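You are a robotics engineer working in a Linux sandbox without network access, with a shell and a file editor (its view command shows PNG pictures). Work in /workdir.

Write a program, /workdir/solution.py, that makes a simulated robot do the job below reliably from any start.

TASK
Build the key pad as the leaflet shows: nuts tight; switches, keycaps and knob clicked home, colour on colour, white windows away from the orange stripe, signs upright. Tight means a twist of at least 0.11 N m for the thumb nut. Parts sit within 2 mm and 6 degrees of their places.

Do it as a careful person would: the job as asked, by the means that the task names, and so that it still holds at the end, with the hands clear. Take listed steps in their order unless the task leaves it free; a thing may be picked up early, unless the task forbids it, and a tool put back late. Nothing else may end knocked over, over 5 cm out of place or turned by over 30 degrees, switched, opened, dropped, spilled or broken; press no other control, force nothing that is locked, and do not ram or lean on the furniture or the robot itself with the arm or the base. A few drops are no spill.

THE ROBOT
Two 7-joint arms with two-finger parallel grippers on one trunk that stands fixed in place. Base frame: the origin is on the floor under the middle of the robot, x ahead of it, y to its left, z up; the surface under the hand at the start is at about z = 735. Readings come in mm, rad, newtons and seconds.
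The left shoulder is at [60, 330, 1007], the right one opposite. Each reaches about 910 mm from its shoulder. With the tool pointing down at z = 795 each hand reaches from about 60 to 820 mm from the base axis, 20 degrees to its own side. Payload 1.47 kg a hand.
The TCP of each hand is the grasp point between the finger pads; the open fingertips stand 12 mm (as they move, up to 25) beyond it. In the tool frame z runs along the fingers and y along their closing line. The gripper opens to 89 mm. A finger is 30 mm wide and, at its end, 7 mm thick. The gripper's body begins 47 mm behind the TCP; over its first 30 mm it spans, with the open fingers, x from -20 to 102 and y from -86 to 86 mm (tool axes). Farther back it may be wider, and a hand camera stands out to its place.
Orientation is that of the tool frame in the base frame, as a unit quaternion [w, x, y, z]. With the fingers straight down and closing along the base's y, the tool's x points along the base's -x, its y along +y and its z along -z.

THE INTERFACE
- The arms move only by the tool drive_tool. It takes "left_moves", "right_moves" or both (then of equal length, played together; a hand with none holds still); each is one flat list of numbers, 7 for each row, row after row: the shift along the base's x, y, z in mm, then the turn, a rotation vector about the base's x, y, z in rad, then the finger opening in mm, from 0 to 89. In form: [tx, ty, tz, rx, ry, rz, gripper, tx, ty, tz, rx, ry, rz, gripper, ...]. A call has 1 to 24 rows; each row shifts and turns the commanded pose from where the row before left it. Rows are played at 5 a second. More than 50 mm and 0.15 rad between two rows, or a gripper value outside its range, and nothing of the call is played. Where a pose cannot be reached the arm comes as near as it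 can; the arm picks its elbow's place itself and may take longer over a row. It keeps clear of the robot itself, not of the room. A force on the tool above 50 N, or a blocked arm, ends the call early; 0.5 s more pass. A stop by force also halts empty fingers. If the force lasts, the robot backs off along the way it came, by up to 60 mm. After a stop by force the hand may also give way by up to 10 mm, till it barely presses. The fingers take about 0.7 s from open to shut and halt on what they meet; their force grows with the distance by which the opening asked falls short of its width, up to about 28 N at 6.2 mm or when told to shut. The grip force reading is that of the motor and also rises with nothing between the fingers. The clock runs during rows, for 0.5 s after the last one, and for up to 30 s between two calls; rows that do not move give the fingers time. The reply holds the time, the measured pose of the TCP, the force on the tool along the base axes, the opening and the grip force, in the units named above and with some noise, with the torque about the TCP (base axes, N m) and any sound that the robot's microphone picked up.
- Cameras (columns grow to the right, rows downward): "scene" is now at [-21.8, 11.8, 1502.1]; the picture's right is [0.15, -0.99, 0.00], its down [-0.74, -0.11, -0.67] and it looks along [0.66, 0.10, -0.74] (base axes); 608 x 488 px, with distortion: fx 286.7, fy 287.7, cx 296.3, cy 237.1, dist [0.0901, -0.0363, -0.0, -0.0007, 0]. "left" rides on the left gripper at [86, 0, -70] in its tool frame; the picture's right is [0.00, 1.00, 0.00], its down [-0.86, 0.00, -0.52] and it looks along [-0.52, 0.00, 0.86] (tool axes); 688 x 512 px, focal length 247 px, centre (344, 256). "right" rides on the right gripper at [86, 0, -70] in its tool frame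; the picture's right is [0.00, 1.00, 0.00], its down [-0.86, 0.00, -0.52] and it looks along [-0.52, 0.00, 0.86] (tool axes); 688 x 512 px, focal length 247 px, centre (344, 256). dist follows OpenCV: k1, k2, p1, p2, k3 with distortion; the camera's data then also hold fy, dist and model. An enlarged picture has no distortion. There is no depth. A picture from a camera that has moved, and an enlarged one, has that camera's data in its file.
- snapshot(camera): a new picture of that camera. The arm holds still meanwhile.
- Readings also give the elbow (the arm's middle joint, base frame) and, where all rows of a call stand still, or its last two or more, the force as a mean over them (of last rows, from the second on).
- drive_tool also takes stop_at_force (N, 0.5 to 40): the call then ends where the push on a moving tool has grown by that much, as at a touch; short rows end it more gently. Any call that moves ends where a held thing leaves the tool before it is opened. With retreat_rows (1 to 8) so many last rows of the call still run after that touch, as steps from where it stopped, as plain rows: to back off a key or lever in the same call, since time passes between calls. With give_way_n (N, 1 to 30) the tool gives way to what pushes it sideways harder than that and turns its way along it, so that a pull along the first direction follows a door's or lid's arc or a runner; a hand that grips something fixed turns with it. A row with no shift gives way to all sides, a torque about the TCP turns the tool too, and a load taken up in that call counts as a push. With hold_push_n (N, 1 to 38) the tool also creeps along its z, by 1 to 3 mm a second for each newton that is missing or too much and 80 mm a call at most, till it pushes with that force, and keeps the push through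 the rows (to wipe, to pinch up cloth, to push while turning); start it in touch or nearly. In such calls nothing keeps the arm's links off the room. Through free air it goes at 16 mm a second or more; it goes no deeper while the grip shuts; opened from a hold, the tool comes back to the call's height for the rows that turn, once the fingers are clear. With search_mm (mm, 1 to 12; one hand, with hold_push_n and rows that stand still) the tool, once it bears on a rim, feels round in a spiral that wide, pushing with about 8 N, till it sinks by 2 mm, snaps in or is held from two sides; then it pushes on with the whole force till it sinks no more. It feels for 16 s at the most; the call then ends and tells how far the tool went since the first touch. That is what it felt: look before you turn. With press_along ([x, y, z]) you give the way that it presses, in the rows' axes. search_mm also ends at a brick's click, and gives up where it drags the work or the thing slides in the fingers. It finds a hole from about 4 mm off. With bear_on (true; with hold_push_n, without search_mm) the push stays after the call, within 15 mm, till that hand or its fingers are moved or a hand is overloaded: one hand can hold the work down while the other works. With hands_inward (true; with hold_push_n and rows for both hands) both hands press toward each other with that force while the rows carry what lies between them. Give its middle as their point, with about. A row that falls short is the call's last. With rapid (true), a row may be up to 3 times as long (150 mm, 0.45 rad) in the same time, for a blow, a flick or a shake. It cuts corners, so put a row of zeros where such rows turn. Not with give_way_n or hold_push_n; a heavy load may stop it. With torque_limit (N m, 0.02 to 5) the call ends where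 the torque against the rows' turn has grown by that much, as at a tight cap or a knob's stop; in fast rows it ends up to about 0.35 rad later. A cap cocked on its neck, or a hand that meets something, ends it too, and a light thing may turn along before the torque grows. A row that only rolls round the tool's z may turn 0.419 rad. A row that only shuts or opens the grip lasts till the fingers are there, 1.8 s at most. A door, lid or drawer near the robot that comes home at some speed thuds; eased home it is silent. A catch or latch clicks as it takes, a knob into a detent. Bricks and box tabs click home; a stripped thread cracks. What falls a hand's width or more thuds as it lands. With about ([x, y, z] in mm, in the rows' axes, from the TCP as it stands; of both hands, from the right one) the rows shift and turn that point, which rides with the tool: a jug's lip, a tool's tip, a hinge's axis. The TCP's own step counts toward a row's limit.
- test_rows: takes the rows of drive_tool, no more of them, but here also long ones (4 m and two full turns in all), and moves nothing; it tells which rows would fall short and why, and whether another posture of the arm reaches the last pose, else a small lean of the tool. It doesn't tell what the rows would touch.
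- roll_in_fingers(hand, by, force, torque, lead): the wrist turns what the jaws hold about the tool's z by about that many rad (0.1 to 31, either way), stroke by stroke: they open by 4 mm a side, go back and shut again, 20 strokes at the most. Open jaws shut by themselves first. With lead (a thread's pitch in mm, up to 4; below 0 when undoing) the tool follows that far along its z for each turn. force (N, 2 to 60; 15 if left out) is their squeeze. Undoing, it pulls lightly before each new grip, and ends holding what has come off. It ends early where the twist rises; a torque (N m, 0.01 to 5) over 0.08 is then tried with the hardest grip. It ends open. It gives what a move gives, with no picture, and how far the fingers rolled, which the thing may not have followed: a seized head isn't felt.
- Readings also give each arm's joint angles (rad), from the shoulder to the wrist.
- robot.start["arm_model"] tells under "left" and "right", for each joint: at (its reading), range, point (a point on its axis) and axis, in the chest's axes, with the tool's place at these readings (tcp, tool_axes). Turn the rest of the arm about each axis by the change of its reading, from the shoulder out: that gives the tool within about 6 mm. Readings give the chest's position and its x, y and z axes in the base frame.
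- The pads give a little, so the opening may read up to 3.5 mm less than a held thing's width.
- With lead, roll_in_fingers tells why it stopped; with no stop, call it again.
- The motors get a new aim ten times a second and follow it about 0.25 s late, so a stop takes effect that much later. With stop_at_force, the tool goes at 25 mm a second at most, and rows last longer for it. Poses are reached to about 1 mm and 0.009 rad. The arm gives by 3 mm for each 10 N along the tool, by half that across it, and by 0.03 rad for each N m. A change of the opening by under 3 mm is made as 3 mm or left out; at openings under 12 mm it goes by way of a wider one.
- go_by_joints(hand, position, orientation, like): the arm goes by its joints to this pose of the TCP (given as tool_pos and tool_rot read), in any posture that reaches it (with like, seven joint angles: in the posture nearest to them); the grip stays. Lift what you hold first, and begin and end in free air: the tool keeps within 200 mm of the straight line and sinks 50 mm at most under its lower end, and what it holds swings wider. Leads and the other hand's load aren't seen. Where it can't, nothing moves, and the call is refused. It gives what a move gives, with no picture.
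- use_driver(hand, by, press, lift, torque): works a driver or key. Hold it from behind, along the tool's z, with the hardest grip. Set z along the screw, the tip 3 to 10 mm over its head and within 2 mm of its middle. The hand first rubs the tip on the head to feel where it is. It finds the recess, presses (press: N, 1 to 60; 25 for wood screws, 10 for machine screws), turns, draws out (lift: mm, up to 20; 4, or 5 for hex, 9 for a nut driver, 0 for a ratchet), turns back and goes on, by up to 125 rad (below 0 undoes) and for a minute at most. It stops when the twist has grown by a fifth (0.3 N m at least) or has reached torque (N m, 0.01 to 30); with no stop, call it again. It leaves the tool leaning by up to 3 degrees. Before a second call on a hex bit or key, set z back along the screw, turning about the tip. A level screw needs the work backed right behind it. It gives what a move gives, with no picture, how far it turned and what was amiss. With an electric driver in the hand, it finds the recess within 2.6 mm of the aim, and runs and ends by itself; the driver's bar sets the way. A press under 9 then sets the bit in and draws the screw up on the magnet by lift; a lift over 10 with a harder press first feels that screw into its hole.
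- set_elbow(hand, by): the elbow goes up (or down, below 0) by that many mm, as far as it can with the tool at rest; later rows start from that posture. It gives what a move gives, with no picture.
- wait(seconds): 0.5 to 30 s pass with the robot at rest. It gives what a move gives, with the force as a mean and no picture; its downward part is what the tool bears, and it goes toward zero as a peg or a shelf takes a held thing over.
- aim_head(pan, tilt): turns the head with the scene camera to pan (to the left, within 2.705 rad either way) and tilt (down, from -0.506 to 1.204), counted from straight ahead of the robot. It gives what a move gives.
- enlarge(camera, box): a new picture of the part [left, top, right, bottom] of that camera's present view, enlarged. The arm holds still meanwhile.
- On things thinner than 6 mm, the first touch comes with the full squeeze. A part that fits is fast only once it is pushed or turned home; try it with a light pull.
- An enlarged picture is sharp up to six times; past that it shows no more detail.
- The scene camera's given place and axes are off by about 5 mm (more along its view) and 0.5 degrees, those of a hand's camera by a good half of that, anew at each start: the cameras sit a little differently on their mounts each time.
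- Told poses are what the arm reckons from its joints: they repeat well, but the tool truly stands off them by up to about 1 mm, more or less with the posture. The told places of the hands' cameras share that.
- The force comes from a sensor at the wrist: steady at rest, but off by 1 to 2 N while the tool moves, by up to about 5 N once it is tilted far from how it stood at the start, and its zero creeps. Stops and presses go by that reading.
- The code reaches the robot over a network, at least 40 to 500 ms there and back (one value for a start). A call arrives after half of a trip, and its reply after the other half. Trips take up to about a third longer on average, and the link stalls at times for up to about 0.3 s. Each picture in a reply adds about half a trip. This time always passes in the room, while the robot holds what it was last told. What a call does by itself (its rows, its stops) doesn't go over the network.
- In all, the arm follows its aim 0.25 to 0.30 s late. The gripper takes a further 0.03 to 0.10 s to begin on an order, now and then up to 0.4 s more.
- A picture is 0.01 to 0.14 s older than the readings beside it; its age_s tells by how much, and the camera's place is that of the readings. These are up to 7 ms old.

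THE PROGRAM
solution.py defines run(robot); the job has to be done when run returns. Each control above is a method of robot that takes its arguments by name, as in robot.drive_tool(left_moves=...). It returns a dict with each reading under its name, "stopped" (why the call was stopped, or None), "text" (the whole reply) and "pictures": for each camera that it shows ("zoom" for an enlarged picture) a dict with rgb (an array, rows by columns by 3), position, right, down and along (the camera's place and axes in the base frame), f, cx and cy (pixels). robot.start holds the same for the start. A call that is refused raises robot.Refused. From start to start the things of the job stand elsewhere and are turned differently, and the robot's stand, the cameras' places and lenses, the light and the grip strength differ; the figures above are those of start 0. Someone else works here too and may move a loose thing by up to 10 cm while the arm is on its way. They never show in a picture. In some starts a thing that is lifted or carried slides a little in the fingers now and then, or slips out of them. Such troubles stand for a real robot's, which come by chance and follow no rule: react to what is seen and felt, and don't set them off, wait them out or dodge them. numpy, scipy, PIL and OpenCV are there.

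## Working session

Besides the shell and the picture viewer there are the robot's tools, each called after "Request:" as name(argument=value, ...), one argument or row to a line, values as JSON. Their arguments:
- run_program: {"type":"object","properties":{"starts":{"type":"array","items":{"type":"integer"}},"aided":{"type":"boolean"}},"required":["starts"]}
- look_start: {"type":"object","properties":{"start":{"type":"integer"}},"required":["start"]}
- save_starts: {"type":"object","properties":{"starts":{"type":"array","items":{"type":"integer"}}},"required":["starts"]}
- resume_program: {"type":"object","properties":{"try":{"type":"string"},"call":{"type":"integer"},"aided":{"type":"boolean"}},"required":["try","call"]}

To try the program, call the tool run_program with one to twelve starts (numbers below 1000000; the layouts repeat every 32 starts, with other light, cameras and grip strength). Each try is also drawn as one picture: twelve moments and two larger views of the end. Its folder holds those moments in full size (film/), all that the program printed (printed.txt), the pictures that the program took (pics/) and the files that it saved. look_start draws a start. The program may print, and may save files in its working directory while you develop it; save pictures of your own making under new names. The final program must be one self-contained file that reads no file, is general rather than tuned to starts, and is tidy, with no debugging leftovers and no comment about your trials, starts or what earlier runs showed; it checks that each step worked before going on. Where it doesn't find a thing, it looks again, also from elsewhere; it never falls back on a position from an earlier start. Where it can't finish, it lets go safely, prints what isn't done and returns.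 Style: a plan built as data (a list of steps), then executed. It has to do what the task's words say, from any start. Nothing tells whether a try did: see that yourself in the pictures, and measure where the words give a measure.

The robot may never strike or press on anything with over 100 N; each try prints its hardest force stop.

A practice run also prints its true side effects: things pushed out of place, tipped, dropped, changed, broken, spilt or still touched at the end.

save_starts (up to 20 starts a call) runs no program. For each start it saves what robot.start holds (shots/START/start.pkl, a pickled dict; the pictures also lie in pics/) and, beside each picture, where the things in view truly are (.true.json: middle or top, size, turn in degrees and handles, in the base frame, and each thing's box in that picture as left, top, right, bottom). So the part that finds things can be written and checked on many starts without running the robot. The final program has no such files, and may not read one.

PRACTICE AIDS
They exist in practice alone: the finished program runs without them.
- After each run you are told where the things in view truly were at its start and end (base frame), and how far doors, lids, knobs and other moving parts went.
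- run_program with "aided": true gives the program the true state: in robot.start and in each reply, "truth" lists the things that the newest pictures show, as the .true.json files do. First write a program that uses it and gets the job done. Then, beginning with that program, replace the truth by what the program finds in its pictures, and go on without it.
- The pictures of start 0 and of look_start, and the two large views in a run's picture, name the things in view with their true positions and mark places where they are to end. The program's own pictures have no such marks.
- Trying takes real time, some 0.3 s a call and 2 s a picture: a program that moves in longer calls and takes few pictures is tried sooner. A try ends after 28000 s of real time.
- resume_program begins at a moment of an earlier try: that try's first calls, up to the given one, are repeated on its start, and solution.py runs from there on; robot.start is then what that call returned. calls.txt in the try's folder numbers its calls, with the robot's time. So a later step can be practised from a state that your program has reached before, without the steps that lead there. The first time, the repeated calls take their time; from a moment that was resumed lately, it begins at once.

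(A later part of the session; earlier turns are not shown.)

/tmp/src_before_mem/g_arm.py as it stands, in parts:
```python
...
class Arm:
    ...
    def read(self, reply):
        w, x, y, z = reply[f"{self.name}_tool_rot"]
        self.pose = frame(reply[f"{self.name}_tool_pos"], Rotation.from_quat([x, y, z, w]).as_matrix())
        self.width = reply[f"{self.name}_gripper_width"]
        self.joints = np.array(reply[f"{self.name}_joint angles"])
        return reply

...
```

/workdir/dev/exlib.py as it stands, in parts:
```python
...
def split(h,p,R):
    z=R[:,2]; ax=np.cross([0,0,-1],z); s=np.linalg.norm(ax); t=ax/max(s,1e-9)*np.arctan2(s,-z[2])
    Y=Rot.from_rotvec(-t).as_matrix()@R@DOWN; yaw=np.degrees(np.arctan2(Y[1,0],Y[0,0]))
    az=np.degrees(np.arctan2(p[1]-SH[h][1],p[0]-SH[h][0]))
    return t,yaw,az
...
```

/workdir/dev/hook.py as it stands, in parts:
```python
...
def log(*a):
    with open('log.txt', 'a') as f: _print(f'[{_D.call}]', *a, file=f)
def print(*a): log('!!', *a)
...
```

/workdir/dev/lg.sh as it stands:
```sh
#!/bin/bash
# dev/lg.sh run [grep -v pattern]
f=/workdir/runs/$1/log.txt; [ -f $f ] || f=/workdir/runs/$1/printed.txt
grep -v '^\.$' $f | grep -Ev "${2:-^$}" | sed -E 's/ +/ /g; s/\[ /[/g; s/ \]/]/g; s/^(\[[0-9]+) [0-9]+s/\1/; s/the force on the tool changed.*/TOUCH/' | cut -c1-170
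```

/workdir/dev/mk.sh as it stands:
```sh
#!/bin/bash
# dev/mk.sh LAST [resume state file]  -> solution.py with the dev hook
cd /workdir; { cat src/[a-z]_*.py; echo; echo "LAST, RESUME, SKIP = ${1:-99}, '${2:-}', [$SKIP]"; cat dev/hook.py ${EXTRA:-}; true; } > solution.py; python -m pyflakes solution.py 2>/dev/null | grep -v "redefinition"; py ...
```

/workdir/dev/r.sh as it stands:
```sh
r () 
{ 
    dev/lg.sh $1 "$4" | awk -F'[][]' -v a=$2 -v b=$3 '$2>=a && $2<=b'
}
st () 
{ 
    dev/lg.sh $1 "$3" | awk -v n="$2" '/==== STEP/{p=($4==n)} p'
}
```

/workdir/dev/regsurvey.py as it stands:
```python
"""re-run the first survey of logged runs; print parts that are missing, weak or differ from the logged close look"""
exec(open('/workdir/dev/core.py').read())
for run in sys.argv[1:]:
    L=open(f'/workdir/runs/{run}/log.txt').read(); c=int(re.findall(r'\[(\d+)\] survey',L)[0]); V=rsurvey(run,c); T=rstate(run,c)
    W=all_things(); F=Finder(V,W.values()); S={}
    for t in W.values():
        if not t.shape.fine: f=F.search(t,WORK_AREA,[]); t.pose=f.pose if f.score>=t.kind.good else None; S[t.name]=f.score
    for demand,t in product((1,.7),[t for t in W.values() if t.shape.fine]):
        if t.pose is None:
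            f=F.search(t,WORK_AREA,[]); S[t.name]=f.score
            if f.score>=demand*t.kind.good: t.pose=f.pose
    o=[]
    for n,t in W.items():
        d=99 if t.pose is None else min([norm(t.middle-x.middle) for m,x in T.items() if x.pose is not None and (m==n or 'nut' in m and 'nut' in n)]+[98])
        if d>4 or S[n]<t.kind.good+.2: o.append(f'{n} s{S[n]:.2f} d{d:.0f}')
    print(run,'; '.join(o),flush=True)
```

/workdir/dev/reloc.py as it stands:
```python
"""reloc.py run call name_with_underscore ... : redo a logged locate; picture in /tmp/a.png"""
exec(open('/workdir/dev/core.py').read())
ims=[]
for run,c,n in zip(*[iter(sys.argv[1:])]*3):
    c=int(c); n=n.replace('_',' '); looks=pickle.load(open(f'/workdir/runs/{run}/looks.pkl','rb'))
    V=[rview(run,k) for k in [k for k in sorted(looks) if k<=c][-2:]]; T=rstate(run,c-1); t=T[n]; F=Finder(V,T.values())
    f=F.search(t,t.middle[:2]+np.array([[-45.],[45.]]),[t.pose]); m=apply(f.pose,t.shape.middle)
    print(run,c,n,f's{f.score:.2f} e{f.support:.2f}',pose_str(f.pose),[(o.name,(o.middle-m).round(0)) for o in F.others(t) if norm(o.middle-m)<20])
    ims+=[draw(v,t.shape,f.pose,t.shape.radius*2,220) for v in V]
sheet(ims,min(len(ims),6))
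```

```bash
cd /workdir; . dev/r.sh; for s in 1 5 8 10 12 13 34 38; do n=$(st 022_start$s 1 | grep -c 'lined up'); if [ $n -gt 4 ]; then echo start $s; st 022_start$s 1 'state|hover' | sed -E "s/\{'stop_at_force': 5\} //; s/known //" | cut -c1-100; fi; done | head -120
```

```text
start 34
[63] ==== STEP 1 board
[69] locate board l s1.39 [824. 382.3 750.3] t0 y-94 moved [0.8 1.2 1.6] | err [0.1 0.4 -0.9] true t
[70] grasp worth 67 w6+14 lean 25 rel 25 at [-6.5 -43. 31.5] strain 0.58 roll -5 way 1
[77] in hand w12.1 e0.82 s1.14/1.14 [-0.5 0.1 0.9] [0.1 0.6 0.1]
[81] in hand w12.1 e0.86 s1.19/1.18 [-0.3 -0.1 0.8] [-0. 0.4 -0.1]
[81] refit base e[0.78, 0.85] [0.1 -2.5 1.4] dyaw 0.3 z 735.0
[83] in hand w12.1 e0.79 s1.12/1.11 [0.1 -0.1 0.9] [-0.1 0. -0.2]
[83] lined up [0.2 -0.3 18.8] rise 0.0
[84] drive [413.2, -44.8, 799.1] F [-0.6, -0.3, 0.2] w 12.1 TOUCH
[86] in hand w12.1 e0.79 s1.11/1.11 [0.2 -0. 0.9] [-0.2 -0.2 -0.1]
[88] in hand w12.1 e0.81 s1.14/1.14 [0. -0. 1.] [-0.1 0.1 -0.1]
[88] lined up [-0. 0.9 18.7] rise 0.0
[89] drive [413.6, -45.1, 799.4] F [-0.1, -0.4, 0.3] w 12.1 TOUCH
[91] in hand w12.1 e0.78 s1.11/1.11 [0.2 -0.1 1.] [-0.3 -0. -0.1]
[93] in hand w12.1 e0.80 s1.13/1.13 [0.1 -0.1 1.] [-0.3 0.1 -0.2]
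[93] lined up [-0.4 -0.9 19.] rise 0.0
[94] drive [412.6, -44.9, 798.8] F [-0.4, -0.2, 0.3] w 12.1 TOUCH
[96] in hand w12.1 e0.80 s1.12/1.12 [0.1 -0.1 1.2] [-0.5 0.2 -0.2]
[98] in hand w12.1 e0.82 s1.14/1.14 [0. -0.1 1.1] [-0.5 0.1 -0.2]
[98] lined up [1.2 -0.2 19.3] rise 0.0
[99] drive [413.3, -46.7, 799.3] F [-0.3, -0.5, 0.4] w 12.1 TOUCH
[101] in hand w12.1 e0.80 s1.12/1.13 [0.1 -0.1 1.2] [-0.7 0.3 -0.2]
[103] in hand w12.1 e0.81 s1.13/1.14 [-0. -0.1 1.2] [-0.7 0.4 -0.2]
[103] lined up [-0.6 -0.2 19.1] rise 0.0
[104] drive [412.5, -44.7, 798.3] F [-0.4, -0.5, -0.5] w 12.1 TOUCH
[106] in hand w12.1 e0.81 s1.13/1.13 [0.1 -0.1 1.3] [-0.7 0.4 -0.2]
[108] in hand w12.1 e0.78 s1.10/1.10 [0.2 -0.1 1.3] [-0.8 0.2 -0.3]
[108] lined up [-0.1 2. 18.9] rise 0.0
[109] drive [414.8, -45.8, 799.3] F [0.0, -0.3, 0.4] w 12.1 TOUCH
[111] in hand w12.1 e0.80 s1.12/1.12 [0.1 -0.1 1.3] [-0.8 0.5 -0.3]
[113] in hand w12.1 e0.80 s1.12/1.12 [0. -0. 1.3] [-0.8 0.5 -0.1]
[113] lined up [0.5 -1.8 18.7] rise 0.0
[114] drive [411.8, -45.9, 799.4] F [0.2, -0.6, -0.3] w 12.1 TOUCH
[116] in hand w12.1 e0.80 s1.12/1.12 [0.1 -0.1 1.3] [-0.7 0.7 -0.2]
[118] in hand w12.1 e0.80 s1.12/1.12 [0.1 -0.1 1.2] [-0.8 0.6 -0.2]
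[118] lined up [1. 0.6 19.1] rise 0.0
[119] drive [413.9, -47.1, 799.2] F [0.2, -0.5, 0.6] w 12.1 TOUCH
[121] in hand w12.1 e0.80 s1.12/1.13 [-0.1 -0.1 1.4] [-1. 0.8 -0.2]
[123] in hand w12.1 e0.79 s1.12/1.11 [0.1 -0.1 1.4] [-0.9 0.8 -0.4]
[125] in hand w12.1 e0.80 s1.12/1.13 [-0. -0.1 1.4] [-1. 0.8 -0.2]
[127] in hand w12.1 e0.80 s1.12/1.12 [0. -0.1 1.4] [-1. 0.7 -0.3]
[129] in hand w12.1 e0.80 s1.12/1.12 [-0.1 -0.1 1.4] [-1. 0.8 -0.2]
[129] lined up [-0.6 -1.2 18.8] rise 0.0
[130] lowered on base [-1.2 -0.7 -0.6]
[138] refit base e[0.67, 0.69] [-1.1 0.6 -0.2] dyaw -0.1 z 734.8
[138] locate board l s1.40 [419.7 -2.3 754.5] t0 y-90 moved [0.3 -1. -1.] OFFSET [0.7 -0.2 0.4] | er
start 38
[63] ==== STEP 1 board
[69] locate board l s1.37 [652.9 497.7 744.] t22 y-6 moved [-0.2 0.4 0.8] | err [0.3 -1.4 -1.] true 
[70] grasp worth 69 w6+14 lean 0 rel 22 at [-5.5 -43. 32.5] strain 0.58 roll 69 way 1
[77] in hand w11.5 e0.80 s1.10/1.10 [-0.4 0.1 0.6] [0. 0.7 -0.2]
[81] in hand w11.5 e0.83 s1.14/1.14 [-0.2 -0.2 0.3] [-0.3 0.1 -0.4]
[81] refit base e[0.86, 0.87] [0.8 -1.1 1.3] dyaw -0.0 z 735.0
[83] in hand w11.5 e0.77 s1.08/1.09 [0.2 -0.2 0.4] [-0.3 -0.1 -0.5]
[83] lined up [-0.3 0.1 19.9] rise 0.0
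[84] drive [414.2, -44.9, 799.8] F [0.7, 0.7, 0.9] w 11.5 TOUCH
[86] in hand w11.5 e0.78 s1.10/1.10 [0.2 -0.2 0.6] [-0.6 -0. -0.5]
[88] in hand w11.5 e0.76 s1.07/1.08 [0.3 -0.2 0.6] [-0.6 -0.1 -0.5]
[90] in hand w11.5 e0.77 s1.08/1.08 [0.3 -0.1 0.6] [-0.6 -0.1 -0.5]
[92] in hand w11.5 e0.78 s1.10/1.10 [0.2 -0.1 0.6] [-0.6 0. -0.5]
[94] in hand w11.5 e0.77 s1.08/1.08 [0.3 -0.2 0.6] [-0.6 -0.2 -0.5]
[94] lined up [0.2 1.3 18.7] rise 0.0
[95] drive [415.2, -44.9, 799.5] F [1.0, 0.5, 0.5] w 11.5 TOUCH
[97] in hand w11.5 e0.77 s1.09/1.09 [0.2 -0.2 0.6] [-0.7 0. -0.5]
[99] in hand w11.5 e0.79 s1.10/1.10 [0.1 -0.1 0.6] [-0.7 0. -0.5]
[101] in hand w11.5 e0.77 s1.08/1.08 [0.2 -0.2 0.6] [-0.7 -0.1 -0.5]
[101] lined up [-0.1 -0.3 19.5] rise 0.0
[102] drive [414.3, -44.9, 799.7] F [1.1, 0.6, 0.3] w 11.5 TOUCH
[104] in hand w11.5 e0.75 s1.05/1.05 [0.3 -0.2 0.8] [-0.9 -0.2 -0.5]
[106] in hand w11.5 e0.77 s1.09/1.09 [0.2 -0.2 0.8] [-0.9 0. -0.5]
[106] lined up [1.3 0.1 19.2] rise 0.0
[107] drive [414.3, -45.9, 799.4] F [0.8, 0.8, 0.7] w 11.5 TOUCH
[109] in hand w11.5 e0.79 s1.09/1.10 [0.2 -0.2 1.] [-1.3 -0. -0.6]
[111] in hand w11.5 e0.79 s1.10/1.09 [0.2 -0.2 1.] [-1.3 -0. -0.6]
[113] in hand w11.5 e0.78 s1.09/1.09 [0.2 -0.3 1.] [-1.3 -0. -0.6]
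[113] lined up [-0.9 0.3 19.2] rise 0.0
[114] drive [414.7, -44.1, 799.4] F [0.8, 0.9, 0.3] w 11.5 TOUCH
[116] in hand w11.5 e0.77 s1.08/1.08 [0.2 -0.3 1.] [-1.4 -0.1 -0.7]
[118] in hand w11.5 e0.76 s1.06/1.07 [0.3 -0.3 1.1] [-1.5 -0.2 -0.8]
[120] in hand w11.5 e0.78 s1.09/1.10 [0.3 -0.3 1.1] [-1.5 -0.2 -0.7]
[120] lined up [0.5 1.5 19.2] rise 0.0
[121] drive [415.3, -45.5, 799.5] F [0.9, 0.6, 0.3] w 11.5 TOUCH
[123] in hand w11.5 e0.77 s1.08/1.08 [0.2 -0.3 1.3] [-1.9 -0.2 -0.7]
[125] in hand w11.5 e0.79 s1.10/1.10 [0.1 -0.3 1.3] [-1.8 -0. -0.7]
[125] lined up [-0.5 -2. 19.4] rise 0.0
[126] drive [411.8, -45.1, 799.4] F [0.9, 0.4, 0.7] w 11.5 TOUCH
[128] in hand w11.5 e0.78 s1.09/1.09 [0.2 -0.3 1.6] [-2.4 0.1 -0.8]
[130] in hand w11.5 e0.76 s1.07/1.07 [0.3 -0.3 1.5] [-2.4 -0. -0.9]
[130] lined up [0.7 1.1 18.5] rise 0.0
[131] drive [415.2, -46.4, 799.4] F [0.8, 0.7, 0.9] w 11.5 TOUCH
[133] in hand w11.5 e0.77 s1.08/1.08 [0.2 -0.3 1.7] [-2.6 0.2 -0.8]
[135] in hand w11.5 e0.77 s1.07/1.08 [0.2 -0.3 1.7] [-2.6 0.3 -0.8]
[135] lined up [-1.4 -0.9 19.] rise 0.0
[136] lowered on base [-1.8 -0.3 -0.8]
[144] refit base e[0.62, 0.69] [-1.3 1.4 -0.3] dyaw 0.1 z 734.7
[144] locate board l s1.42 [420.3 -0.4 753.9] t1 y-90 moved [-0.1 -0.6 -1.7] OFFSET [0.7 -0.7 0.5] |
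```

```bash
cd /workdir
OMP_NUM_THREADS=1 python dev/regsurvey.py 022_start1; SKIP="" dev/mk.sh 99
```

```text
022_start1 orange switch s0.71 d98
```

Request:
run_program(
  starts=[16,17,18,19,20,21,22,23],
)

```text
start 16: the program ran to its end; ended at 2075 s after 1230 calls; force stops 0; side effects: none; picture: runs/023_start16/film.png
truly, at the start (base frame, mm): key pad base middle [659.0, 90.0, 752.0], turned -100.0 degrees; circuit board middle [783.0, 307.0, 762.0], turned -100.0 degrees; switch plate middle [714.0, -159.0, 753.0], turned -100.0 degrees; thumb nut middle [674.0, -60.0, 745.0], turned 159.0 degrees; thumb nut middle [663.0, -145.0, 745.0], turned 9.0 degrees; red key switch middle [663.0, 421.0, 747.0], turned -45.0 degrees; red keycap middle [553.0, -136.0, 745.0], turned 47.0 degrees; orange key switch middle [622.0, 364.0, 747.0], turned -174.0 degrees; orange keycap middle [550.0, -177.0, 745.0], turned -100.0 degrees; yellow key switch middle [832.0, 349.0, 746.0], turned -10.0 degrees; yellow keycap middle [669.0, -110.0, 745.0], turned -85.0 degrees; green key switch middle [610.0, 249.0, 748.0], turned 77.0 degrees; green keycap middle [612.0, -111.0, 745.0], turned -162.0 degrees; blue key switch middle [745.0, 386.0, 748.0], turned -79.0 degrees; blue keycap middle [581.0, -53.0, 745.0], turned -18.0 degrees; purple key switch middle [676.0, 264.0, 754.0], turned -100.0 degrees
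truly, at the end (base frame, mm): key pad base middle [422.0, 0.0, 752.0], turned -91.0 degrees; circuit board middle [422.0, 1.0, 766.0], turned -91.0 degrees; switch plate middle [422.0, 0.0, 759.0], turned -91.0 degrees; thumb nut middle [423.0, 74.0, 767.0], turned 163.0 degrees; thumb nut middle [421.0, -74.0, 767.0], turned 7.0 degrees; red key switch middle [439.0, 46.0, 763.0], turned -91.0 degrees; red keycap middle [439.0, 46.0, 773.0], turned -91.0 degrees; orange key switch middle [439.0, 27.0, 763.0], turned -91.0 degrees; orange keycap middle [439.0, 27.0, 773.0], turned -92.0 degrees; yellow key switch middle [438.0, 7.0, 763.0], turned -90.0 degrees; yellow keycap middle [438.0, 7.0, 773.0], turned -90.0 degrees; green key switch middle [438.0, -12.0, 763.0], turned -90.0 degrees; green keycap middle [438.0, -12.0, 773.0], turned -90.0 degrees; blue key switch middle [407.0, 36.0, 763.0], turned -89.0 degrees; blue keycap middle [407.0, 36.0, 773.0], turned -90.0 degrees; purple key switch middle [407.0, 17.0, 763.0], turned -91.0 degrees
end at 2075s step 19 cpu 489 real 5470

start 17: the program ran to its end; ended at 2498 s after 1162 calls; force stops 0; side effects: none; picture: runs/023_start17/film.png
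truly, at the start (base frame, mm): key pad base middle [715.0, 100.0, 752.0], turned -102.0 degrees; circuit board middle [848.0, 312.0, 762.0], turned -102.0 degrees; switch plate middle [760.0, -151.0, 753.0], turned -102.0 degrees; thumb nut middle [708.0, -73.0, 745.0], turned -102.0 degrees; thumb nut middle [680.0, -141.0, 745.0], turned 160.0 degrees; red key switch middle [798.0, 369.0, 748.0], turned 113.0 degrees; red keycap middle [584.0, -188.0, 745.0], turned 73.0 degrees; orange key switch middle [780.0, 286.0, 747.0], turned -94.0 degrees; orange keycap middle [548.0, -153.0, 741.0], turned -18.0 degrees; yellow key switch middle [667.0, 394.0, 742.0], turned 167.0 degrees; yellow keycap middle [615.0, -72.0, 745.0], turned -102.0 degrees; green key switch middle [777.0, 443.0, 743.0], turned -99.0 degrees; green keycap middle [650.0, -110.0, 745.0], turned -58.0 degrees; blue key switch middle [669.0, 287.0, 747.0], turned -19.0 degrees; blue keycap middle [665.0, -59.0, 745.0], turned -102.0 degrees; purple key switch middle [739.0, 273.0, 754.0], turned -102.0 degrees
truly, at the end (base frame, mm): key pad base middle [420.0, -1.0, 752.0], turned -89.0 degrees; circuit board middle [420.0, -2.0, 766.0], turned -89.0 degrees; switch plate middle [420.0, -2.0, 759.0], turned -89.0 degrees; thumb nut middle [421.0, -75.0, 767.0], turned -107.0 degrees; thumb nut middle [419.0, 73.0, 767.0], turned 163.0 degrees; red key switch middle [436.0, 45.0, 763.0], turned -90.0 degrees; red keycap middle [436.0, 45.0, 773.0], turned -89.0 degrees; orange key switch middle [436.0, 26.0, 763.0], turned -89.0 degrees; orange keycap middle [436.0, 26.0, 773.0], turned -90.0 degrees; yellow key switch middle [436.0, 7.0, 763.0], turned -90.0 degrees; yellow keycap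 middle [436.0, 7.0, 773.0], turned -86.0 degrees; green key switch middle [436.0, -13.0, 763.0], turned -90.0 degrees; green keycap middle [436.0, -13.0, 773.0], turned -89.0 degrees; blue key switch middle [404.0, 35.0, 763.0], turned -90.0 degrees; blue keycap middle [404.0, 35.0, 773.0], turned -89.0 degrees; purple key switch middle [404.0, 16.0, 763.0], turned -89.0 degrees
end at 2498s step 19 cpu 446 real 6128

start 18: the program ran to its end; ended at 2169 s after 1178 calls; force stops 0; side effects: none; picture: runs/023_start18/film.png
truly, at the start (base frame, mm): key pad base middle [620.0, 256.0, 752.0], turned -83.0 degrees; circuit board middle [677.0, 500.0, 762.0], turned -83.0 degrees; switch plate middle [744.0, 34.0, 753.0], turned -83.0 degrees; thumb nut middle [805.0, 10.0, 741.0], turned -91.0 degrees; thumb nut middle [677.0, 96.0, 745.0], turned 59.0 degrees; red key switch middle [579.0, 579.0, 747.0], turned 21.0 degrees; red keycap middle [630.0, 44.0, 745.0], turned -83.0 degrees; orange key switch middle [493.0, 535.0, 756.0], turned -150.0 degrees; orange keycap middle [592.0, -30.0, 745.0], turned -83.0 degrees; yellow key switch middle [610.0, 478.0, 748.0], turned 150.0 degrees; yellow keycap middle [641.0, 81.0, 745.0], turned 35.0 degrees; green key switch middle [746.0, 533.0, 742.0], turned 133.0 degrees; green keycap middle [635.0, -2.0, 745.0], turned -83.0 degrees; blue key switch middle [490.0, 456.0, 742.0], turned 14.0 degrees; blue keycap middle [672.0, -8.0, 745.0], turned 37.0 degrees; purple key switch middle [587.0, 428.0, 754.0], turned -83.0 degrees
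truly, at the end (base frame, mm): key pad base middle [420.0, 2.0, 752.0], turned -90.0 degrees; circuit board middle [421.0, 2.0, 766.0], turned -90.0 degrees; switch plate middle [420.0, 2.0, 759.0], turned -90.0 degrees; thumb nut middle [421.0, -72.0, 767.0], turned -113.0 degrees; thumb nut middle [420.0, 76.0, 767.0], turned 27.0 degrees; red key switch middle [436.0, 48.0, 763.0], turned -91.0 degrees; red keycap middle [436.0, 48.0, 773.0], turned -91.0 degrees; orange key switch middle [436.0, 29.0, 763.0], turned -91.0 degrees; orange keycap middle [436.0, 29.0, 773.0], turned -92.0 degrees; yellow key switch middle [436.0, 10.0, 763.0], turned -90.0 degrees; yellow keycap middle [436.0, 10.0, 773.0], turned -90.0 degrees; green key switch middle [436.0, -9.0, 763.0], turned -90.0 degrees; green keycap middle [436.0, -9.0, 773.0], turned -91.0 degrees; blue key switch middle [404.0, 39.0, 763.0], turned -91.0 degrees; blue keycap middle [404.0, 39.0, 773.0], turned -91.0 degrees; purple key switch middle [404.0, 20.0, 763.0], turned -90.0 degrees
end at 2169s step 19 cpu 453 real 5539

start 19: the program ran to its end; ended at 3027 s after 1585 calls; force stops 0; side effects: none; picture: runs/023_start19/film.png
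truly, at the start (base frame, mm): key pad base middle [708.0, 168.0, 752.0], turned -102.0 degrees; circuit board middle [842.0, 380.0, 762.0], turned -103.0 degrees; switch plate middle [754.0, -84.0, 753.0], turned -102.0 degrees; thumb nut middle [702.0, -6.0, 745.0], turned -102.0 degrees; thumb nut middle [681.0, -150.0, 745.0], turned 61.0 degrees; red key switch middle [784.0, 443.0, 746.0], turned -44.0 degrees; red keycap middle [649.0, -38.0, 745.0], turned -102.0 degrees; orange key switch middle [916.0, 367.0, 742.0], turned -117.0 degrees; orange keycap middle [539.0, -108.0, 741.0], turned 172.0 degrees; yellow key switch middle [782.0, 351.0, 748.0], turned 175.0 degrees; yellow keycap middle [616.0, 25.0, 745.0], turned -118.0 degrees; green key switch middle [671.0, 382.0, 747.0], turned -127.0 degrees; green keycap middle [640.0, -83.0, 745.0], turned -102.0 degrees; blue key switch middle [778.0, 532.0, 742.0], turned -125.0 degrees; blue keycap middle [683.0, 54.0, 741.0], turned -109.0 degrees; purple key switch middle [669.0, 520.0, 743.0], turned 23.0 degrees
truly, at the end (base frame, mm): key pad base middle [420.0, 0.0, 752.0], turned -91.0 degrees; circuit board middle [420.0, -1.0, 766.0], turned -91.0 degrees; switch plate middle [420.0, 0.0, 759.0], turned -91.0 degrees; thumb nut middle [419.0, -74.0, 767.0], turned -116.0 degrees; thumb nut middle [421.0, 74.0, 767.0], turned 66.0 degrees; red key switch middle [437.0, 46.0, 763.0], turned -91.0 degrees; red keycap middle [437.0, 46.0, 773.0], turned -91.0 degrees; orange key switch middle [436.0, 27.0, 763.0], turned -91.0 degrees; orange keycap middle [436.0, 27.0, 773.0], turned -89.0 degrees; yellow key switch middle [436.0, 8.0, 763.0], turned -91.0 degrees; yellow keycap middle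 [436.0, 8.0, 773.0], turned -93.0 degrees; green key switch middle [436.0, -12.0, 763.0], turned -91.0 degrees; green keycap middle [436.0, -11.0, 773.0], turned -91.0 degrees; blue key switch middle [404.0, 36.0, 763.0], turned -90.0 degrees; blue keycap middle [404.0, 36.0, 773.0], turned -92.0 degrees; purple key switch middle [404.0, 17.0, 763.0], turned -91.0 degrees
end at 3027s step 19 cpu 691 real 7249

start 20: the program ran to its end; ended at 2251 s after 1270 calls; force stops 0; side effects: none; picture: runs/023_start20/film.png
truly, at the start (base frame, mm): key pad base middle [603.0, 160.0, 752.0], turned -85.0 degrees; circuit board middle [665.0, 403.0, 762.0], turned -85.0 degrees; switch plate middle [716.0, -55.0, 753.0], turned -83.0 degrees; thumb nut middle [641.0, 0.0, 745.0], turned -83.0 degrees; thumb nut middle [647.0, -49.0, 745.0], turned -83.0 degrees; red key switch middle [594.0, 455.0, 748.0], turned 66.0 degrees; red keycap middle [602.0, -47.0, 745.0], turned -83.0 degrees; orange key switch middle [615.0, 409.0, 748.0], turned 166.0 degrees; orange keycap middle [550.0, -140.0, 745.0], turned 44.0 degrees; yellow key switch middle [516.0, 481.0, 747.0], turned 3.0 degrees; yellow keycap middle [585.0, 17.0, 745.0], turned 129.0 degrees; green key switch middle [725.0, 400.0, 756.0], turned -4.0 degrees; green keycap middle [624.0, -86.0, 745.0], turned 80.0 degrees; blue key switch middle [507.0, 313.0, 747.0], turned 88.0 degrees; blue keycap middle [549.0, 1.0, 745.0], turned 1.0 degrees; purple key switch middle [574.0, 333.0, 754.0], turned -85.0 degrees
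truly, at the end (base frame, mm): key pad base middle [400.0, -1.0, 752.0], turned -90.0 degrees; circuit board middle [401.0, 0.0, 766.0], turned -90.0 degrees; switch plate middle [400.0, 0.0, 759.0], turned -90.0 degrees; thumb nut middle [400.0, -75.0, 767.0], turned -86.0 degrees; thumb nut middle [401.0, 73.0, 767.0], turned -106.0 degrees; red key switch middle [416.0, 46.0, 763.0], turned -90.0 degrees; red keycap middle [416.0, 46.0, 773.0], turned -90.0 degrees; orange key switch middle [416.0, 27.0, 763.0], turned -90.0 degrees; orange keycap middle [416.0, 27.0, 773.0], turned -90.0 degrees; yellow key switch middle [416.0, 8.0, 763.0], turned -91.0 degrees; yellow keycap middle [416.0, 8.0, 773.0], turned -88.0 degrees; green key switch middle [416.0, -11.0, 763.0], turned -90.0 degrees; green keycap middle [416.0, -11.0, 773.0], turned -90.0 degrees; blue key switch middle [384.0, 36.0, 763.0], turned -90.0 degrees; blue keycap middle [384.0, 36.0, 773.0], turned -90.0 degrees; purple key switch middle [384.0, 17.0, 763.0], turned -90.0 degrees
end at 2251s step 19 cpu 467 real 5900

start 21: the program ran to its end; ended at 897 s after 415 calls; force stops 1, the hardest at 67 N; side effects: none; picture: runs/023_start21/film.png
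truly, at the start (base frame, mm): key pad base middle [602.0, 153.0, 752.0], turned -93.0 degrees; circuit board middle [698.0, 384.0, 762.0], turned -93.0 degrees; switch plate middle [689.0, -86.0, 753.0], turned -93.0 degrees; thumb nut middle [637.0, -5.0, 745.0], turned -180.0 degrees; thumb nut middle [532.0, 1.0, 745.0], turned 10.0 degrees; red key switch middle [779.0, 431.0, 743.0], turned 160.0 degrees; red keycap middle [578.0, -58.0, 745.0], turned -93.0 degrees; orange key switch middle [644.0, 432.0, 748.0], turned 157.0 degrees; orange keycap middle [595.0, -174.0, 745.0], turned 96.0 degrees; yellow key switch middle [563.0, 349.0, 755.0], turned -102.0 degrees; yellow keycap middle [533.0, -33.0, 745.0], turned -93.0 degrees; green key switch middle [535.0, 446.0, 747.0], turned -2.0 degrees; green keycap middle [576.0, -104.0, 745.0], turned -93.0 degrees; blue key switch middle [532.0, 413.0, 747.0], turned -168.0 degrees; blue keycap middle [578.0, 10.0, 745.0], turned 78.0 degrees; purple key switch middle [551.0, 505.0, 742.0], turned -97.0 degrees
truly, at the end (base frame, mm): key pad base middle [400.0, 54.0, 752.0], turned -90.0 degrees; circuit board middle [400.0, 54.0, 766.0], turned -90.0 degrees; switch plate middle [400.0, 55.0, 759.0], turned -90.0 degrees; thumb nut middle [400.0, 128.0, 767.0], turned -177.0 degrees; thumb nut middle [399.0, -20.0, 767.0], turned 0.0 degrees; red keycap middle [578.0, -58.0, 745.0], turned -93.0 degrees; orange key switch middle [644.0, 432.0, 748.0], turned 157.0 degrees; orange keycap middle [595.0, -174.0, 745.0], turned 96.0 degrees; yellow key switch middle [323.0, 404.0, 742.0], turned 150.0 degrees; yellow keycap middle [533.0, -33.0, 745.0], turned -93.0 degrees; green key switch middle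 [416.0, 44.0, 763.0], turned -90.0 degrees; green keycap middle [576.0, -104.0, 745.0], turned -93.0 degrees; blue key switch middle [532.0, 413.0, 747.0], turned -168.0 degrees; blue keycap middle [578.0, 10.0, 745.0], turned 78.0 degrees; purple key switch middle [551.0, 505.0, 742.0], turned -97.0 degrees; purple keycap middle [511.0, -104.0, 745.0], turned 60.0 degrees
end at 897s step 6 cpu 131 real 2680

start 22: the program ran to its end; ended at 2410 s after 1208 calls; force stops 0; side effects: none; picture: runs/023_start22/film.png
truly, at the start (base frame, mm): key pad base middle [675.0, 146.0, 752.0], turned -97.0 degrees; circuit board middle [789.0, 369.0, 762.0], turned -97.0 degrees; switch plate middle [741.0, -99.0, 753.0], turned -97.0 degrees; thumb nut middle [683.0, -26.0, 745.0], turned -97.0 degrees; thumb nut middle [687.0, -91.0, 745.0], turned 151.0 degrees; red key switch middle [626.0, 513.0, 742.0], turned -78.0 degrees; red keycap middle [525.0, -129.0, 741.0], turned -105.0 degrees; orange key switch middle [877.0, 334.0, 743.0], turned 64.0 degrees; orange keycap middle [578.0, -125.0, 745.0], turned -97.0 degrees; yellow key switch middle [628.0, 435.0, 749.0], turned -34.0 degrees; yellow keycap middle [585.0, 4.0, 745.0], turned -149.0 degrees; green key switch middle [833.0, 410.0, 746.0], turned 84.0 degrees; green keycap middle [566.0, -159.0, 745.0], turned 78.0 degrees; blue key switch middle [612.0, 313.0, 748.0], turned -11.0 degrees; blue keycap middle [639.0, -16.0, 745.0], turned -97.0 degrees; purple key switch middle [677.0, 473.0, 747.0], turned -93.0 degrees
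truly, at the end (base frame, mm): key pad base middle [422.0, -1.0, 752.0], turned -90.0 degrees; circuit board middle [422.0, -1.0, 766.0], turned -90.0 degrees; switch plate middle [422.0, -1.0, 759.0], turned -90.0 degrees; thumb nut middle [422.0, 73.0, 767.0], turned -88.0 degrees; thumb nut middle [422.0, -75.0, 767.0], turned 150.0 degrees; red key switch middle [438.0, 45.0, 763.0], turned -90.0 degrees; red keycap middle [438.0, 45.0, 773.0], turned -90.0 degrees; orange key switch middle [438.0, 26.0, 763.0], turned -90.0 degrees; orange keycap middle [438.0, 26.0, 773.0], turned -92.0 degrees; yellow key switch middle [438.0, 7.0, 763.0], turned -90.0 degrees; yellow keycap middle [438.0, 7.0, 773.0], turned -90.0 degrees; green key switch middle [438.0, -12.0, 763.0], turned -90.0 degrees; green keycap middle [438.0, -12.0, 773.0], turned -88.0 degrees; blue key switch middle [406.0, 36.0, 763.0], turned -90.0 degrees; blue keycap middle [406.0, 36.0, 773.0], turned -89.0 degrees; purple keycap middle [406.0, 17.0, 773.0], turned -91.0 degrees
end at 2410s step 19 cpu 445 real 5982

start 23: the program ran to its end; ended at 2442 s after 1155 calls; force stops 1, the hardest at 50 N; side effects: none; picture: runs/023_start23/film.png
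truly, at the start (base frame, mm): key pad base middle [609.0, 180.0, 752.0], turned -79.0 degrees; circuit board middle [648.0, 428.0, 762.0], turned -79.0 degrees; switch plate middle [748.0, -32.0, 753.0], turned -79.0 degrees; thumb nut middle [670.0, 19.0, 745.0], turned -79.0 degrees; thumb nut middle [823.0, -105.0, 741.0], turned 138.0 degrees; red key switch middle [597.0, 395.0, 748.0], turned -86.0 degrees; red keycap middle [525.0, -32.0, 741.0], turned -163.0 degrees; orange key switch middle [499.0, 317.0, 747.0], turned 115.0 degrees; orange keycap middle [601.0, -107.0, 745.0], turned -79.0 degrees; yellow key switch middle [480.0, 415.0, 751.0], turned 154.0 degrees; yellow keycap middle [589.0, 21.0, 745.0], turned 95.0 degrees; green key switch middle [572.0, 472.0, 748.0], turned 170.0 degrees; green keycap middle [640.0, -63.0, 745.0], turned -10.0 degrees; blue key switch middle [468.0, 473.0, 747.0], turned -19.0 degrees; blue keycap middle [625.0, 15.0, 745.0], turned -79.0 degrees; purple key switch middle [469.0, 352.0, 742.0], turned -160.0 degrees
truly, at the end (base frame, mm): key pad base middle [402.0, 1.0, 752.0], turned -90.0 degrees; circuit board middle [403.0, 1.0, 766.0], turned -90.0 degrees; switch plate middle [403.0, 1.0, 759.0], turned -90.0 degrees; thumb nut middle [403.0, -73.0, 767.0], turned -120.0 degrees; thumb nut middle [402.0, 75.0, 767.0], turned 124.0 degrees; red key switch middle [419.0, 47.0, 763.0], turned -90.0 degrees; red keycap middle [419.0, 47.0, 773.0], turned -90.0 degrees; orange key switch middle [419.0, 28.0, 763.0], turned -90.0 degrees; orange keycap middle [419.0, 28.0, 773.0], turned -90.0 degrees; yellow key switch middle [419.0, 9.0, 763.0], turned -90.0 degrees; yellow keycap middle [419.0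, 9.0, 773.0], turned -90.0 degrees; green key switch middle [419.0, -10.0, 763.0], turned -90.0 degrees; green keycap middle [419.0, -10.0, 773.0], turned -88.0 degrees; blue key switch middle [387.0, 38.0, 763.0], turned -89.0 degrees; blue keycap middle [387.0, 38.0, 773.0], turned -88.0 degrees; purple key switch middle [387.0, 19.0, 763.0], turned -90.0 degrees
end at 2442s step 19 cpu 446 real 6021
```

```bash
cd /workdir; cp -r src bak/023; python dev/sum.py 023 | sed 's/rrrrrrrrrr/R/g'; grep -h '!!' runs/023_*/log.txt | sed -E 's/^\[[0-9]+\] !! //' | cut -c1-130| sort | uniq -c | sort -rn | head -40; . dev/r.sh; st 023_start21 6 'refit|hover' | head -70
```

```text
start16 1226 DONE ba:gt bo:gB pl:gB len:gBRrrrT rin:gBRrrrT grs:gtgB<12> yes:gtgtgB<12> ors:gtgB<12> res:g!gtgfgB<12> pis:gtgB<12> pus:gB<12> bls:gB<12> grk:gB<24> yek:gB<24> ork:gB<24> rek:gB<24> pik:g!SgB<24> puk:gB<24> blk:gB<24> kn:gB<24>
start17 1158 DONE ba:gt bo:gBgB pl:gB len:gBRrrrT rin:gBRrrrT grs:gtgB<12> yes:gtgB<12> ors:gfgB<12> res:gfgB<12> pis:gtgB<12> pus:gB<12> bls:gtgB<12> grk:gB<24> yek:gB<12> ork:gB<24> rek:gB<24> pik:gB<12> puk:gB<12> blk:gB<24> kn:gB<36>
start18 1174 DONE ba:gt bo:gB pl:gB len:gBRrrrT rin:gtgBRrrrT grs:gtgtgB<12> yes:gB<12> ors:gB<12> res:gtgB<12> pis:gtgB<12> pus:gB<12> bls:gtgB<12> grk:gB<24> yek:gB<24> ork:gB<12> rek:!SgB<12> pik:gB<12> puk:gtgB<24> blk:gB<24> kn:gB<24>
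start19 1581 DONE ba:gt bo:g!tgB pl:gB len:gBRrrrT rin:gBRrrrT grs:gtgB<12> yes:gfgB<-><12> ors:g!gtgtgB<12> res:gtgtgfgB<12> pis:gfgB<12> pus:gtgtg!gtgfgB<12> bls:gtgfg!!SgtgtgB<12> grk:gB<24> yek:gB<24> ork:gB<12> rek:gB<36> pik:gB<24> puk:gB<24> blk:gB<24> kn:gB<24>
start20 1266 DONE ba:gt bo:gB pl:g!tgB len:gBRrrrT rin:g!SgBRrrrT grs:gB<12> yes:gfgB<12> ors:gB<12> res:gB<12> pis:gtgtgB<12> pus:gB<12> bls:gfgB<12> grk:gB<24> yek:gB<24> ork:gB<24> rek:gB<24> pik:gB<12> puk:gB<24> blk:gB<36> kn:gB<12>
start21 415 FAIL ba:gt bo:gB pl:gB len:gBRrrrT rin:gBRrrrT grs:gB<12> yes:g!!!!!!!!!!!!!!
start22 1204 DONE ba:gt bo:gB pl:gB len:gBRrrrT rin:gBRrrrT grs:N!gtgtgB<12> yes:gB<12> ors:gtgfgB<12> res:gtgB<12> pis:gtgB<12> pus:gtgB<12> bls:gB<12> grk:gB<12> yek:gtgB<24> ork:gB<12> rek:gtgB<24> pik:gB<24> puk:gB<24> blk:gB<24> kn:gB<36>
start23 1151 DONE ba:g!gt bo:gB pl:gB len:gtgBRrrrT rin:gBRrrrT grs:gB<12> yes:gB<12> ors:gfgB<12> res:gB<12> pis:gtgB<12> pus:gtgtgB<12> bls:gfgB<12> grk:gB<24> yek:gB<24> ork:gB<24> rek:gB<24> pik:gB<24> puk:gtgB<24> blk:gB<12> kn:gB<24>
     12 yellow switch: it found no way there; nothing moved
      1 yellow switch: the left hand was stopped: stopped in row 2 (left hand): the force on the tool passed its limit at 67 N (the readin
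      1 right nut: the right nut is no longer there
      1 red switch: the red switch did not come along
      1 red keycap: the red keycap is not where it was
      1 purple switch: the left hand was stopped: stopped in row 8 (left hand): the held thing left the tool; the commanded pose is now th
      1 plate: the plate does not go into its place
      1 pink keycap: the pink keycap is no longer there
      1 orange switch: the fingers did not close on the orange switch
      1 it found no way there; nothing moved
      1 green switch: the left hand had no grasp on the green switch
      1 board: the board does not go into its place
      1 blue switch: the left hand was stopped: stopped in row 13 (left hand): the held thing left the tool; the commanded pose is now the
      1 blue switch: the blue switch is not where it was
      1 base: the left hand was stopped: stopped in row 8 (left hand): the held thing left the tool; the commanded pose is now the measure
[358] ==== STEP 6 yellow switch
[358] -- state (cpu 121 real 2478) [1. -0.1 -0.5 2.7 -0. 0.2 -1.5] [-0.3 -0.7 0. 2.6 0. 1.2 -0.8]
[364] locate yellow switch l s1.35 TURN? [562.9 347.6 756.8] t110 y78 moved [1.5 0.3 1.7] 
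[365] grasp worth 17 w16+10 lean 10 rel 100 at [-10.8 0. 22.5] strain -0.40 roll 74 way 1
[372] in hand w15.6 e0.78 s0.52/0.53 known [0.6 -0.1 -0.3] [0.1 -1. 0.3]
[378] drive {} [454.5, 227.3, 773.0] F [-0.1, -0.3, 1.0] w 15.6 the force on the tool passed its
[378] !! yellow switch: the left hand was stopped: stopped in row 2 (left hand): the force on the tool passed its limit at 67 N (the readings are from after the stop); th
[383] REFUSED go_by_joints it found no way there; nothing moved
[383] !! yellow switch: it found no way there; nothing moved
[385] REFUSED go_by_joints it found no way there; nothing moved
[385] !! yellow switch: it found no way there; nothing moved
[387] REFUSED go_by_joints it found no way there; nothing moved
[387] !! yellow switch: it found no way there; nothing moved
[389] REFUSED go_by_joints it found no way there; nothing moved
[389] !! yellow switch: it found no way there; nothing moved
[391] REFUSED go_by_joints it found no way there; nothing moved
[391] !! yellow switch: it found no way there; nothing moved
[393] REFUSED go_by_joints it found no way there; nothing moved
[393] !! yellow switch: it found no way there; nothing moved
[395] REFUSED go_by_joints it found no way there; nothing moved
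[395] !! yellow switch: it found no way there; nothing moved
[397] REFUSED go_by_joints it found no way there; nothing moved
[397] !! yellow switch: it found no way there; nothing moved
[399] REFUSED go_by_joints it found no way there; nothing moved
[399] !! yellow switch: it found no way there; nothing moved
[401] REFUSED go_by_joints it found no way there; nothing moved
[401] !! yellow switch: it found no way there; nothing moved
[403] REFUSED go_by_joints it found no way there; nothing moved
[403] !! yellow switch: it found no way there; nothing moved
[405] REFUSED go_by_joints it found no way there; nothing moved
[405] !! yellow switch: it found no way there; nothing moved
[405] FAILED at yellow switch
[407] REFUSED go_by_joints it found no way there; nothing moved
[407] !! it found no way there; nothing moved
[410] drive {'stop_at_force': 5} [329.3, 399.3, 765.3] F [-0.3, 0.0, -0.2] w 15.6 TOUCH
[415] UNWIND left [2.3 0.8 -2.7 2.6 0.3 1.3 -1.1] -> [-0.2 -0.7 -0. 2.6 -0. 1.2 -0.8]
```

```bash
cd /workdir; awk '$1>=365 && $1<=383' runs/023_start21/calls.txt | cut -c1-200; ls runs/023_start21/film | tr '\n' ' '; . dev/r.sh; grep -n 'passed its' runs/023_start23/log.txt | cut -c1-200; st 023_start23 0 'refit|hover'; grep -h UNWIND runs/02[123]*/log.txt | sed -E 's/ +/ /g' | cut -d' ' -f3-11 | cut -d'>' -f1 | sort | uniq -c | sort -rn | head -30
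```

```text
365 821.5 s test_rows
366 826.2 s drive_tool
367 826.3 s enlarge
368 828.3 s drive_tool
369 830.4 s drive_tool
370 831.4 s drive_tool
371 833.7 s drive_tool
372 833.8 s enlarge
373 835.0 s test_rows
374 838.6 s drive_tool
375 839.9 s drive_tool
376 841.0 s drive_tool
377 842.0 s drive_tool
378 843.2 s drive_tool
379 844.4 s wait
380 847.0 s drive_tool
381 847.4 s test_rows
382 852.1 s drive_tool
383 853.3 s wait
00_0s.png 01_22s.png 02_86s.png 03_110s.png 04_147s.png 05_212s.png 06_267s.png 07_378s.png 08_475s.png 09_596s.png 10_822s.png 11_897s.png 272:[675]    drive {} [471.1, 229.8, 767.3] F [0.9, -0.9, 0.0] w 12.4  the force on the tool passed its
[0] ==== STEP 0 base
[35] survey; missing []
[35] -- state (cpu 67 real 286) [0.4 -0.8 -0.5 2.6 -0.4 1.3 -0.4] [0.3 -0.3 -0.1 2.4 -0.2 0.7 0.3]
[43] locate base l s1.35 known [607.7 179.7 733.6] t0 y-80 moved [-1.7 -0.4 -1.5] 
[44] grasp worth 99 w72+14 lean 0 rel 0 at [0.3 -0. 19.8] strain -0.07 roll -64 way 1
[51] in hand w72.0 e0.80 s0.94/0.94 known [-0.2 -0.3 -0.] [0.7 0.1 -0.2]
[53] drive {} [502.4, 89.6, 785.1] F [0.0, 0.1, -0.1] w 61.9 the held thing left the tool; th
[53] !! base: the left hand was stopped: stopped in row 8 (left hand): the held thing left the tool; the commanded pose is now the measured one
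[56] -- state (cpu 74 real 402) [0.8 0.3 -0.4 2.1 0.2 0.7 -1.1] [0.3 -0.8 -0.4 2.6 -0.3 1.3 -0.5]
[62] locate base l s1.12 known [548.6 129.9 733.7] t0 y-84 moved [46.1 41. -12.8] 
[68] locate base l s1.35 known [548. 130.3 733.7] t0 y-84 moved [-0.6 0.4 -0.] 
[69] grasp worth 100 w72+14 lean 0 rel 0 at [-0. 0. 20.3] strain -0.36 roll -62 way 1
[76] in hand w72.0 e0.82 s0.97/0.97 known [-0.2 -0.3 -0.] [0.3 -0.1 -0.3]
[79] lined up [-0.5 0.5 5.5] rise 0.0
[80] lowered on table [400. 0. 735.] t0 y-90 [-0.4 0.6 -1.5]
[84] -- state (cpu 83 real 502) [1.2 0.3 -0.4 2.2 0.2 0.6 -1.] [0.3 -0.8 -0.4 2.6 -0.3 1.3 -0.5]
[90] locate base l s1.41 known [401.1 0.3 733.6] t0 y-90 moved [0.6 -0.1 0.1] 
     14 left [ 2.4 0.8 -2.7 2.6 0.3 1.3 -1.1]
      7 left [ 2.3 0.8 -2.7 2.6 0.3 1.3 -1.1]
      3 right [ 2.4 0.8 -2.7 2.6 0.3 1.3 -1.1]
      3 left [ 2.5 0.7 -2.8 2.6 0.2 1.3 -1.
      2 left [ 2.4 0.7 -2.8 2.6 0.3 1.3 -1.
      1 right [-2.6 0.9 2.5 2.6 -0.5 1.4 -0.3] -
      1 right [-2.5 0.9 2.5 2.6 -0.5 1.4 -0.3] -
      1 right [-2.4 1. 2.4 2.5 -0.6 1.5 -0.1] -
      1 right [-2.2 1.2 2.3 2.5 -0.8 1.6 0. ]
      1 right [-2.2 1.2 2.3 2.5 -0.7 1.6 0. ]
      1 right [-2.2 1.2 2.3 2.5 -0.7 1.6 -0. ]
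      1 left [-2.7 0.8 2.6 2.6 -0.4 1.3 -0.3] -
      1 left [-2. 1.3 2.3 2.5 -0.8 1.8 0.1] -
      1 left [ 2.7 0.7 -3. 2.6 0.1 1.2 -0.9]
      1 left [ 2.6 0.7 -2.9 2.6 0.2 1.2 -0.9]
      1 left [ 2.6 0.7 -2.9 2.6 0.1 1.2 -0.9]
      1 left [ 2.3 0.8 -2.6 2.6 0.4 1.3 -1.1]
```

```bash
cd /workdir; . dev/r.sh; r 023_start23 655 700 'refit|hover'; awk '$1>=668 && $1<=680' runs/023_start23/calls.txt; ls runs/023_start21 | tr '\n' ' '; cat > /tmp/t6.py <<'EOF'
import re,glob,collections
for f in sorted(glob.glob('/workdir/runs/02[123]*/log.txt')):
    t=open(f).read()
    for m in re.finditer(r'\[(\d+)\]\s+in hand.*\n(?:.*unreach.*\n)*\[(\d+)\]\s+lined up (\[.*\]).*\n(?:.*drive.*\n)?.*lowered on table (.*)',t):
        if int(m[2])-int(m[1])>3: print(f.split('/')[3],m[2],int(m[2])-int(m[1]),m[3],m[4])
EOF
python /tmp/t6.py | sed -E 's/ +/ /g' | head -30
```

```text
[655] in hand w15.5 e0.78 s1.34/1.34 known [0.6 0. -0.2] [90. -0.3 13.1]
[658] lined up [3.1 -0.4 3.5] rise 0.0
[659] drive {'stop_at_force': 5} [459.9, 256.9, 761.3] F [0.4, -0.2, 0.5] w 15.5 TOUCH
[659] lowered on table [460. 240.8 742.2] t40 y90 [-0.1 0.1 -0.5]
[661] -- state (cpu 248 real 3891) [1.4 -1.6 -1.8 2.3 -0.8 0.9 -1.3] [-0.1 -0.7 -0.1 2.6 -0.1 1.2 -0.7]
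[669] locate purple switch l s2.20 known [459.3 241.8 742.] t34 y-179 moved [-0.5 0.8 0.2] 
[670] grasp worth 66 w16+10 lean 27 rel 7 at [-10.7 0. 28.4] strain -0.34 roll 14 way 1
[675] drive {} [471.1, 229.8, 767.3] F [0.9, -0.9, 0.0] w 12.4 the force on the tool passed its
[677] in hand w12.4 e0.80 s1.22/1.22 turn? [-0.7 -0. 0.5] [3. 2.2 -0.]
[680] in hand w12.4 e0.85 s0.74/0.77 turn? [-0.2 -0.1 0.2] [3. 2.1 -0.2]
[682] in hand w12.4 e0.83 s0.78/0.81 turn? [-0.3 -0.1 0.2] [2.6 1.9 -0.1]
[684] in hand w12.4 e0.83 s0.76/0.79 turn? [-0.3 -0.1 0.2] [2.6 2. -0.1]
[684] lined up [0. -0.3 10.2] rise 0.0
[685] drive {'stop_at_force': 5} [384.1, 29.0, 790.6] F [0.9, -0.6, 0.8] w 12.4 TOUCH
[685] lowered on base [-0.1 0.1 1.4]
[687] -- state (cpu 258 real 3992) [1.6 0.2 -0.8 2.4 0.2 0.6 2.2] [-0.1 -0.7 -0.1 2.6 -0.1 1.2 -0.7]
[693] locate purple switch l s2.24 known [385.6 17.3 761.9] t1 y-90 moved [0.3 -0.4 -0.2] OFFSET [0.4 1. 1.1] 
[697] drive {'hold_push_n': 12} [386.6, 17.1, 795.6] F [-2.5, 1.1, 11.0] w 0.0 HEARD snap 
[698] -- state (cpu 262 real 4029) [1.3 0.2 -0.5 2.3 0.1 0.7 0.7] [-0.1 -0.7 -0.1 2.6 -0.1 1.2 -0.7]
668 1517.0 s drive_tool
669 1517.4 s enlarge
670 1522.1 s test_rows
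671 1524.9 s drive_tool
672 1525.2 s enlarge
673 1527.6 s drive_tool
674 1530.2 s drive_tool
675 1531.4 s drive_tool
676 1533.9 s drive_tool
677 1534.3 s enlarge
678 1536.0 s test_rows
679 1540.5 s drive_tool
680 1540.9 s enlarge
calls.txt film film.png log.txt looks.pkl ov pics printed.txt solution.py state truth.pkl 
```

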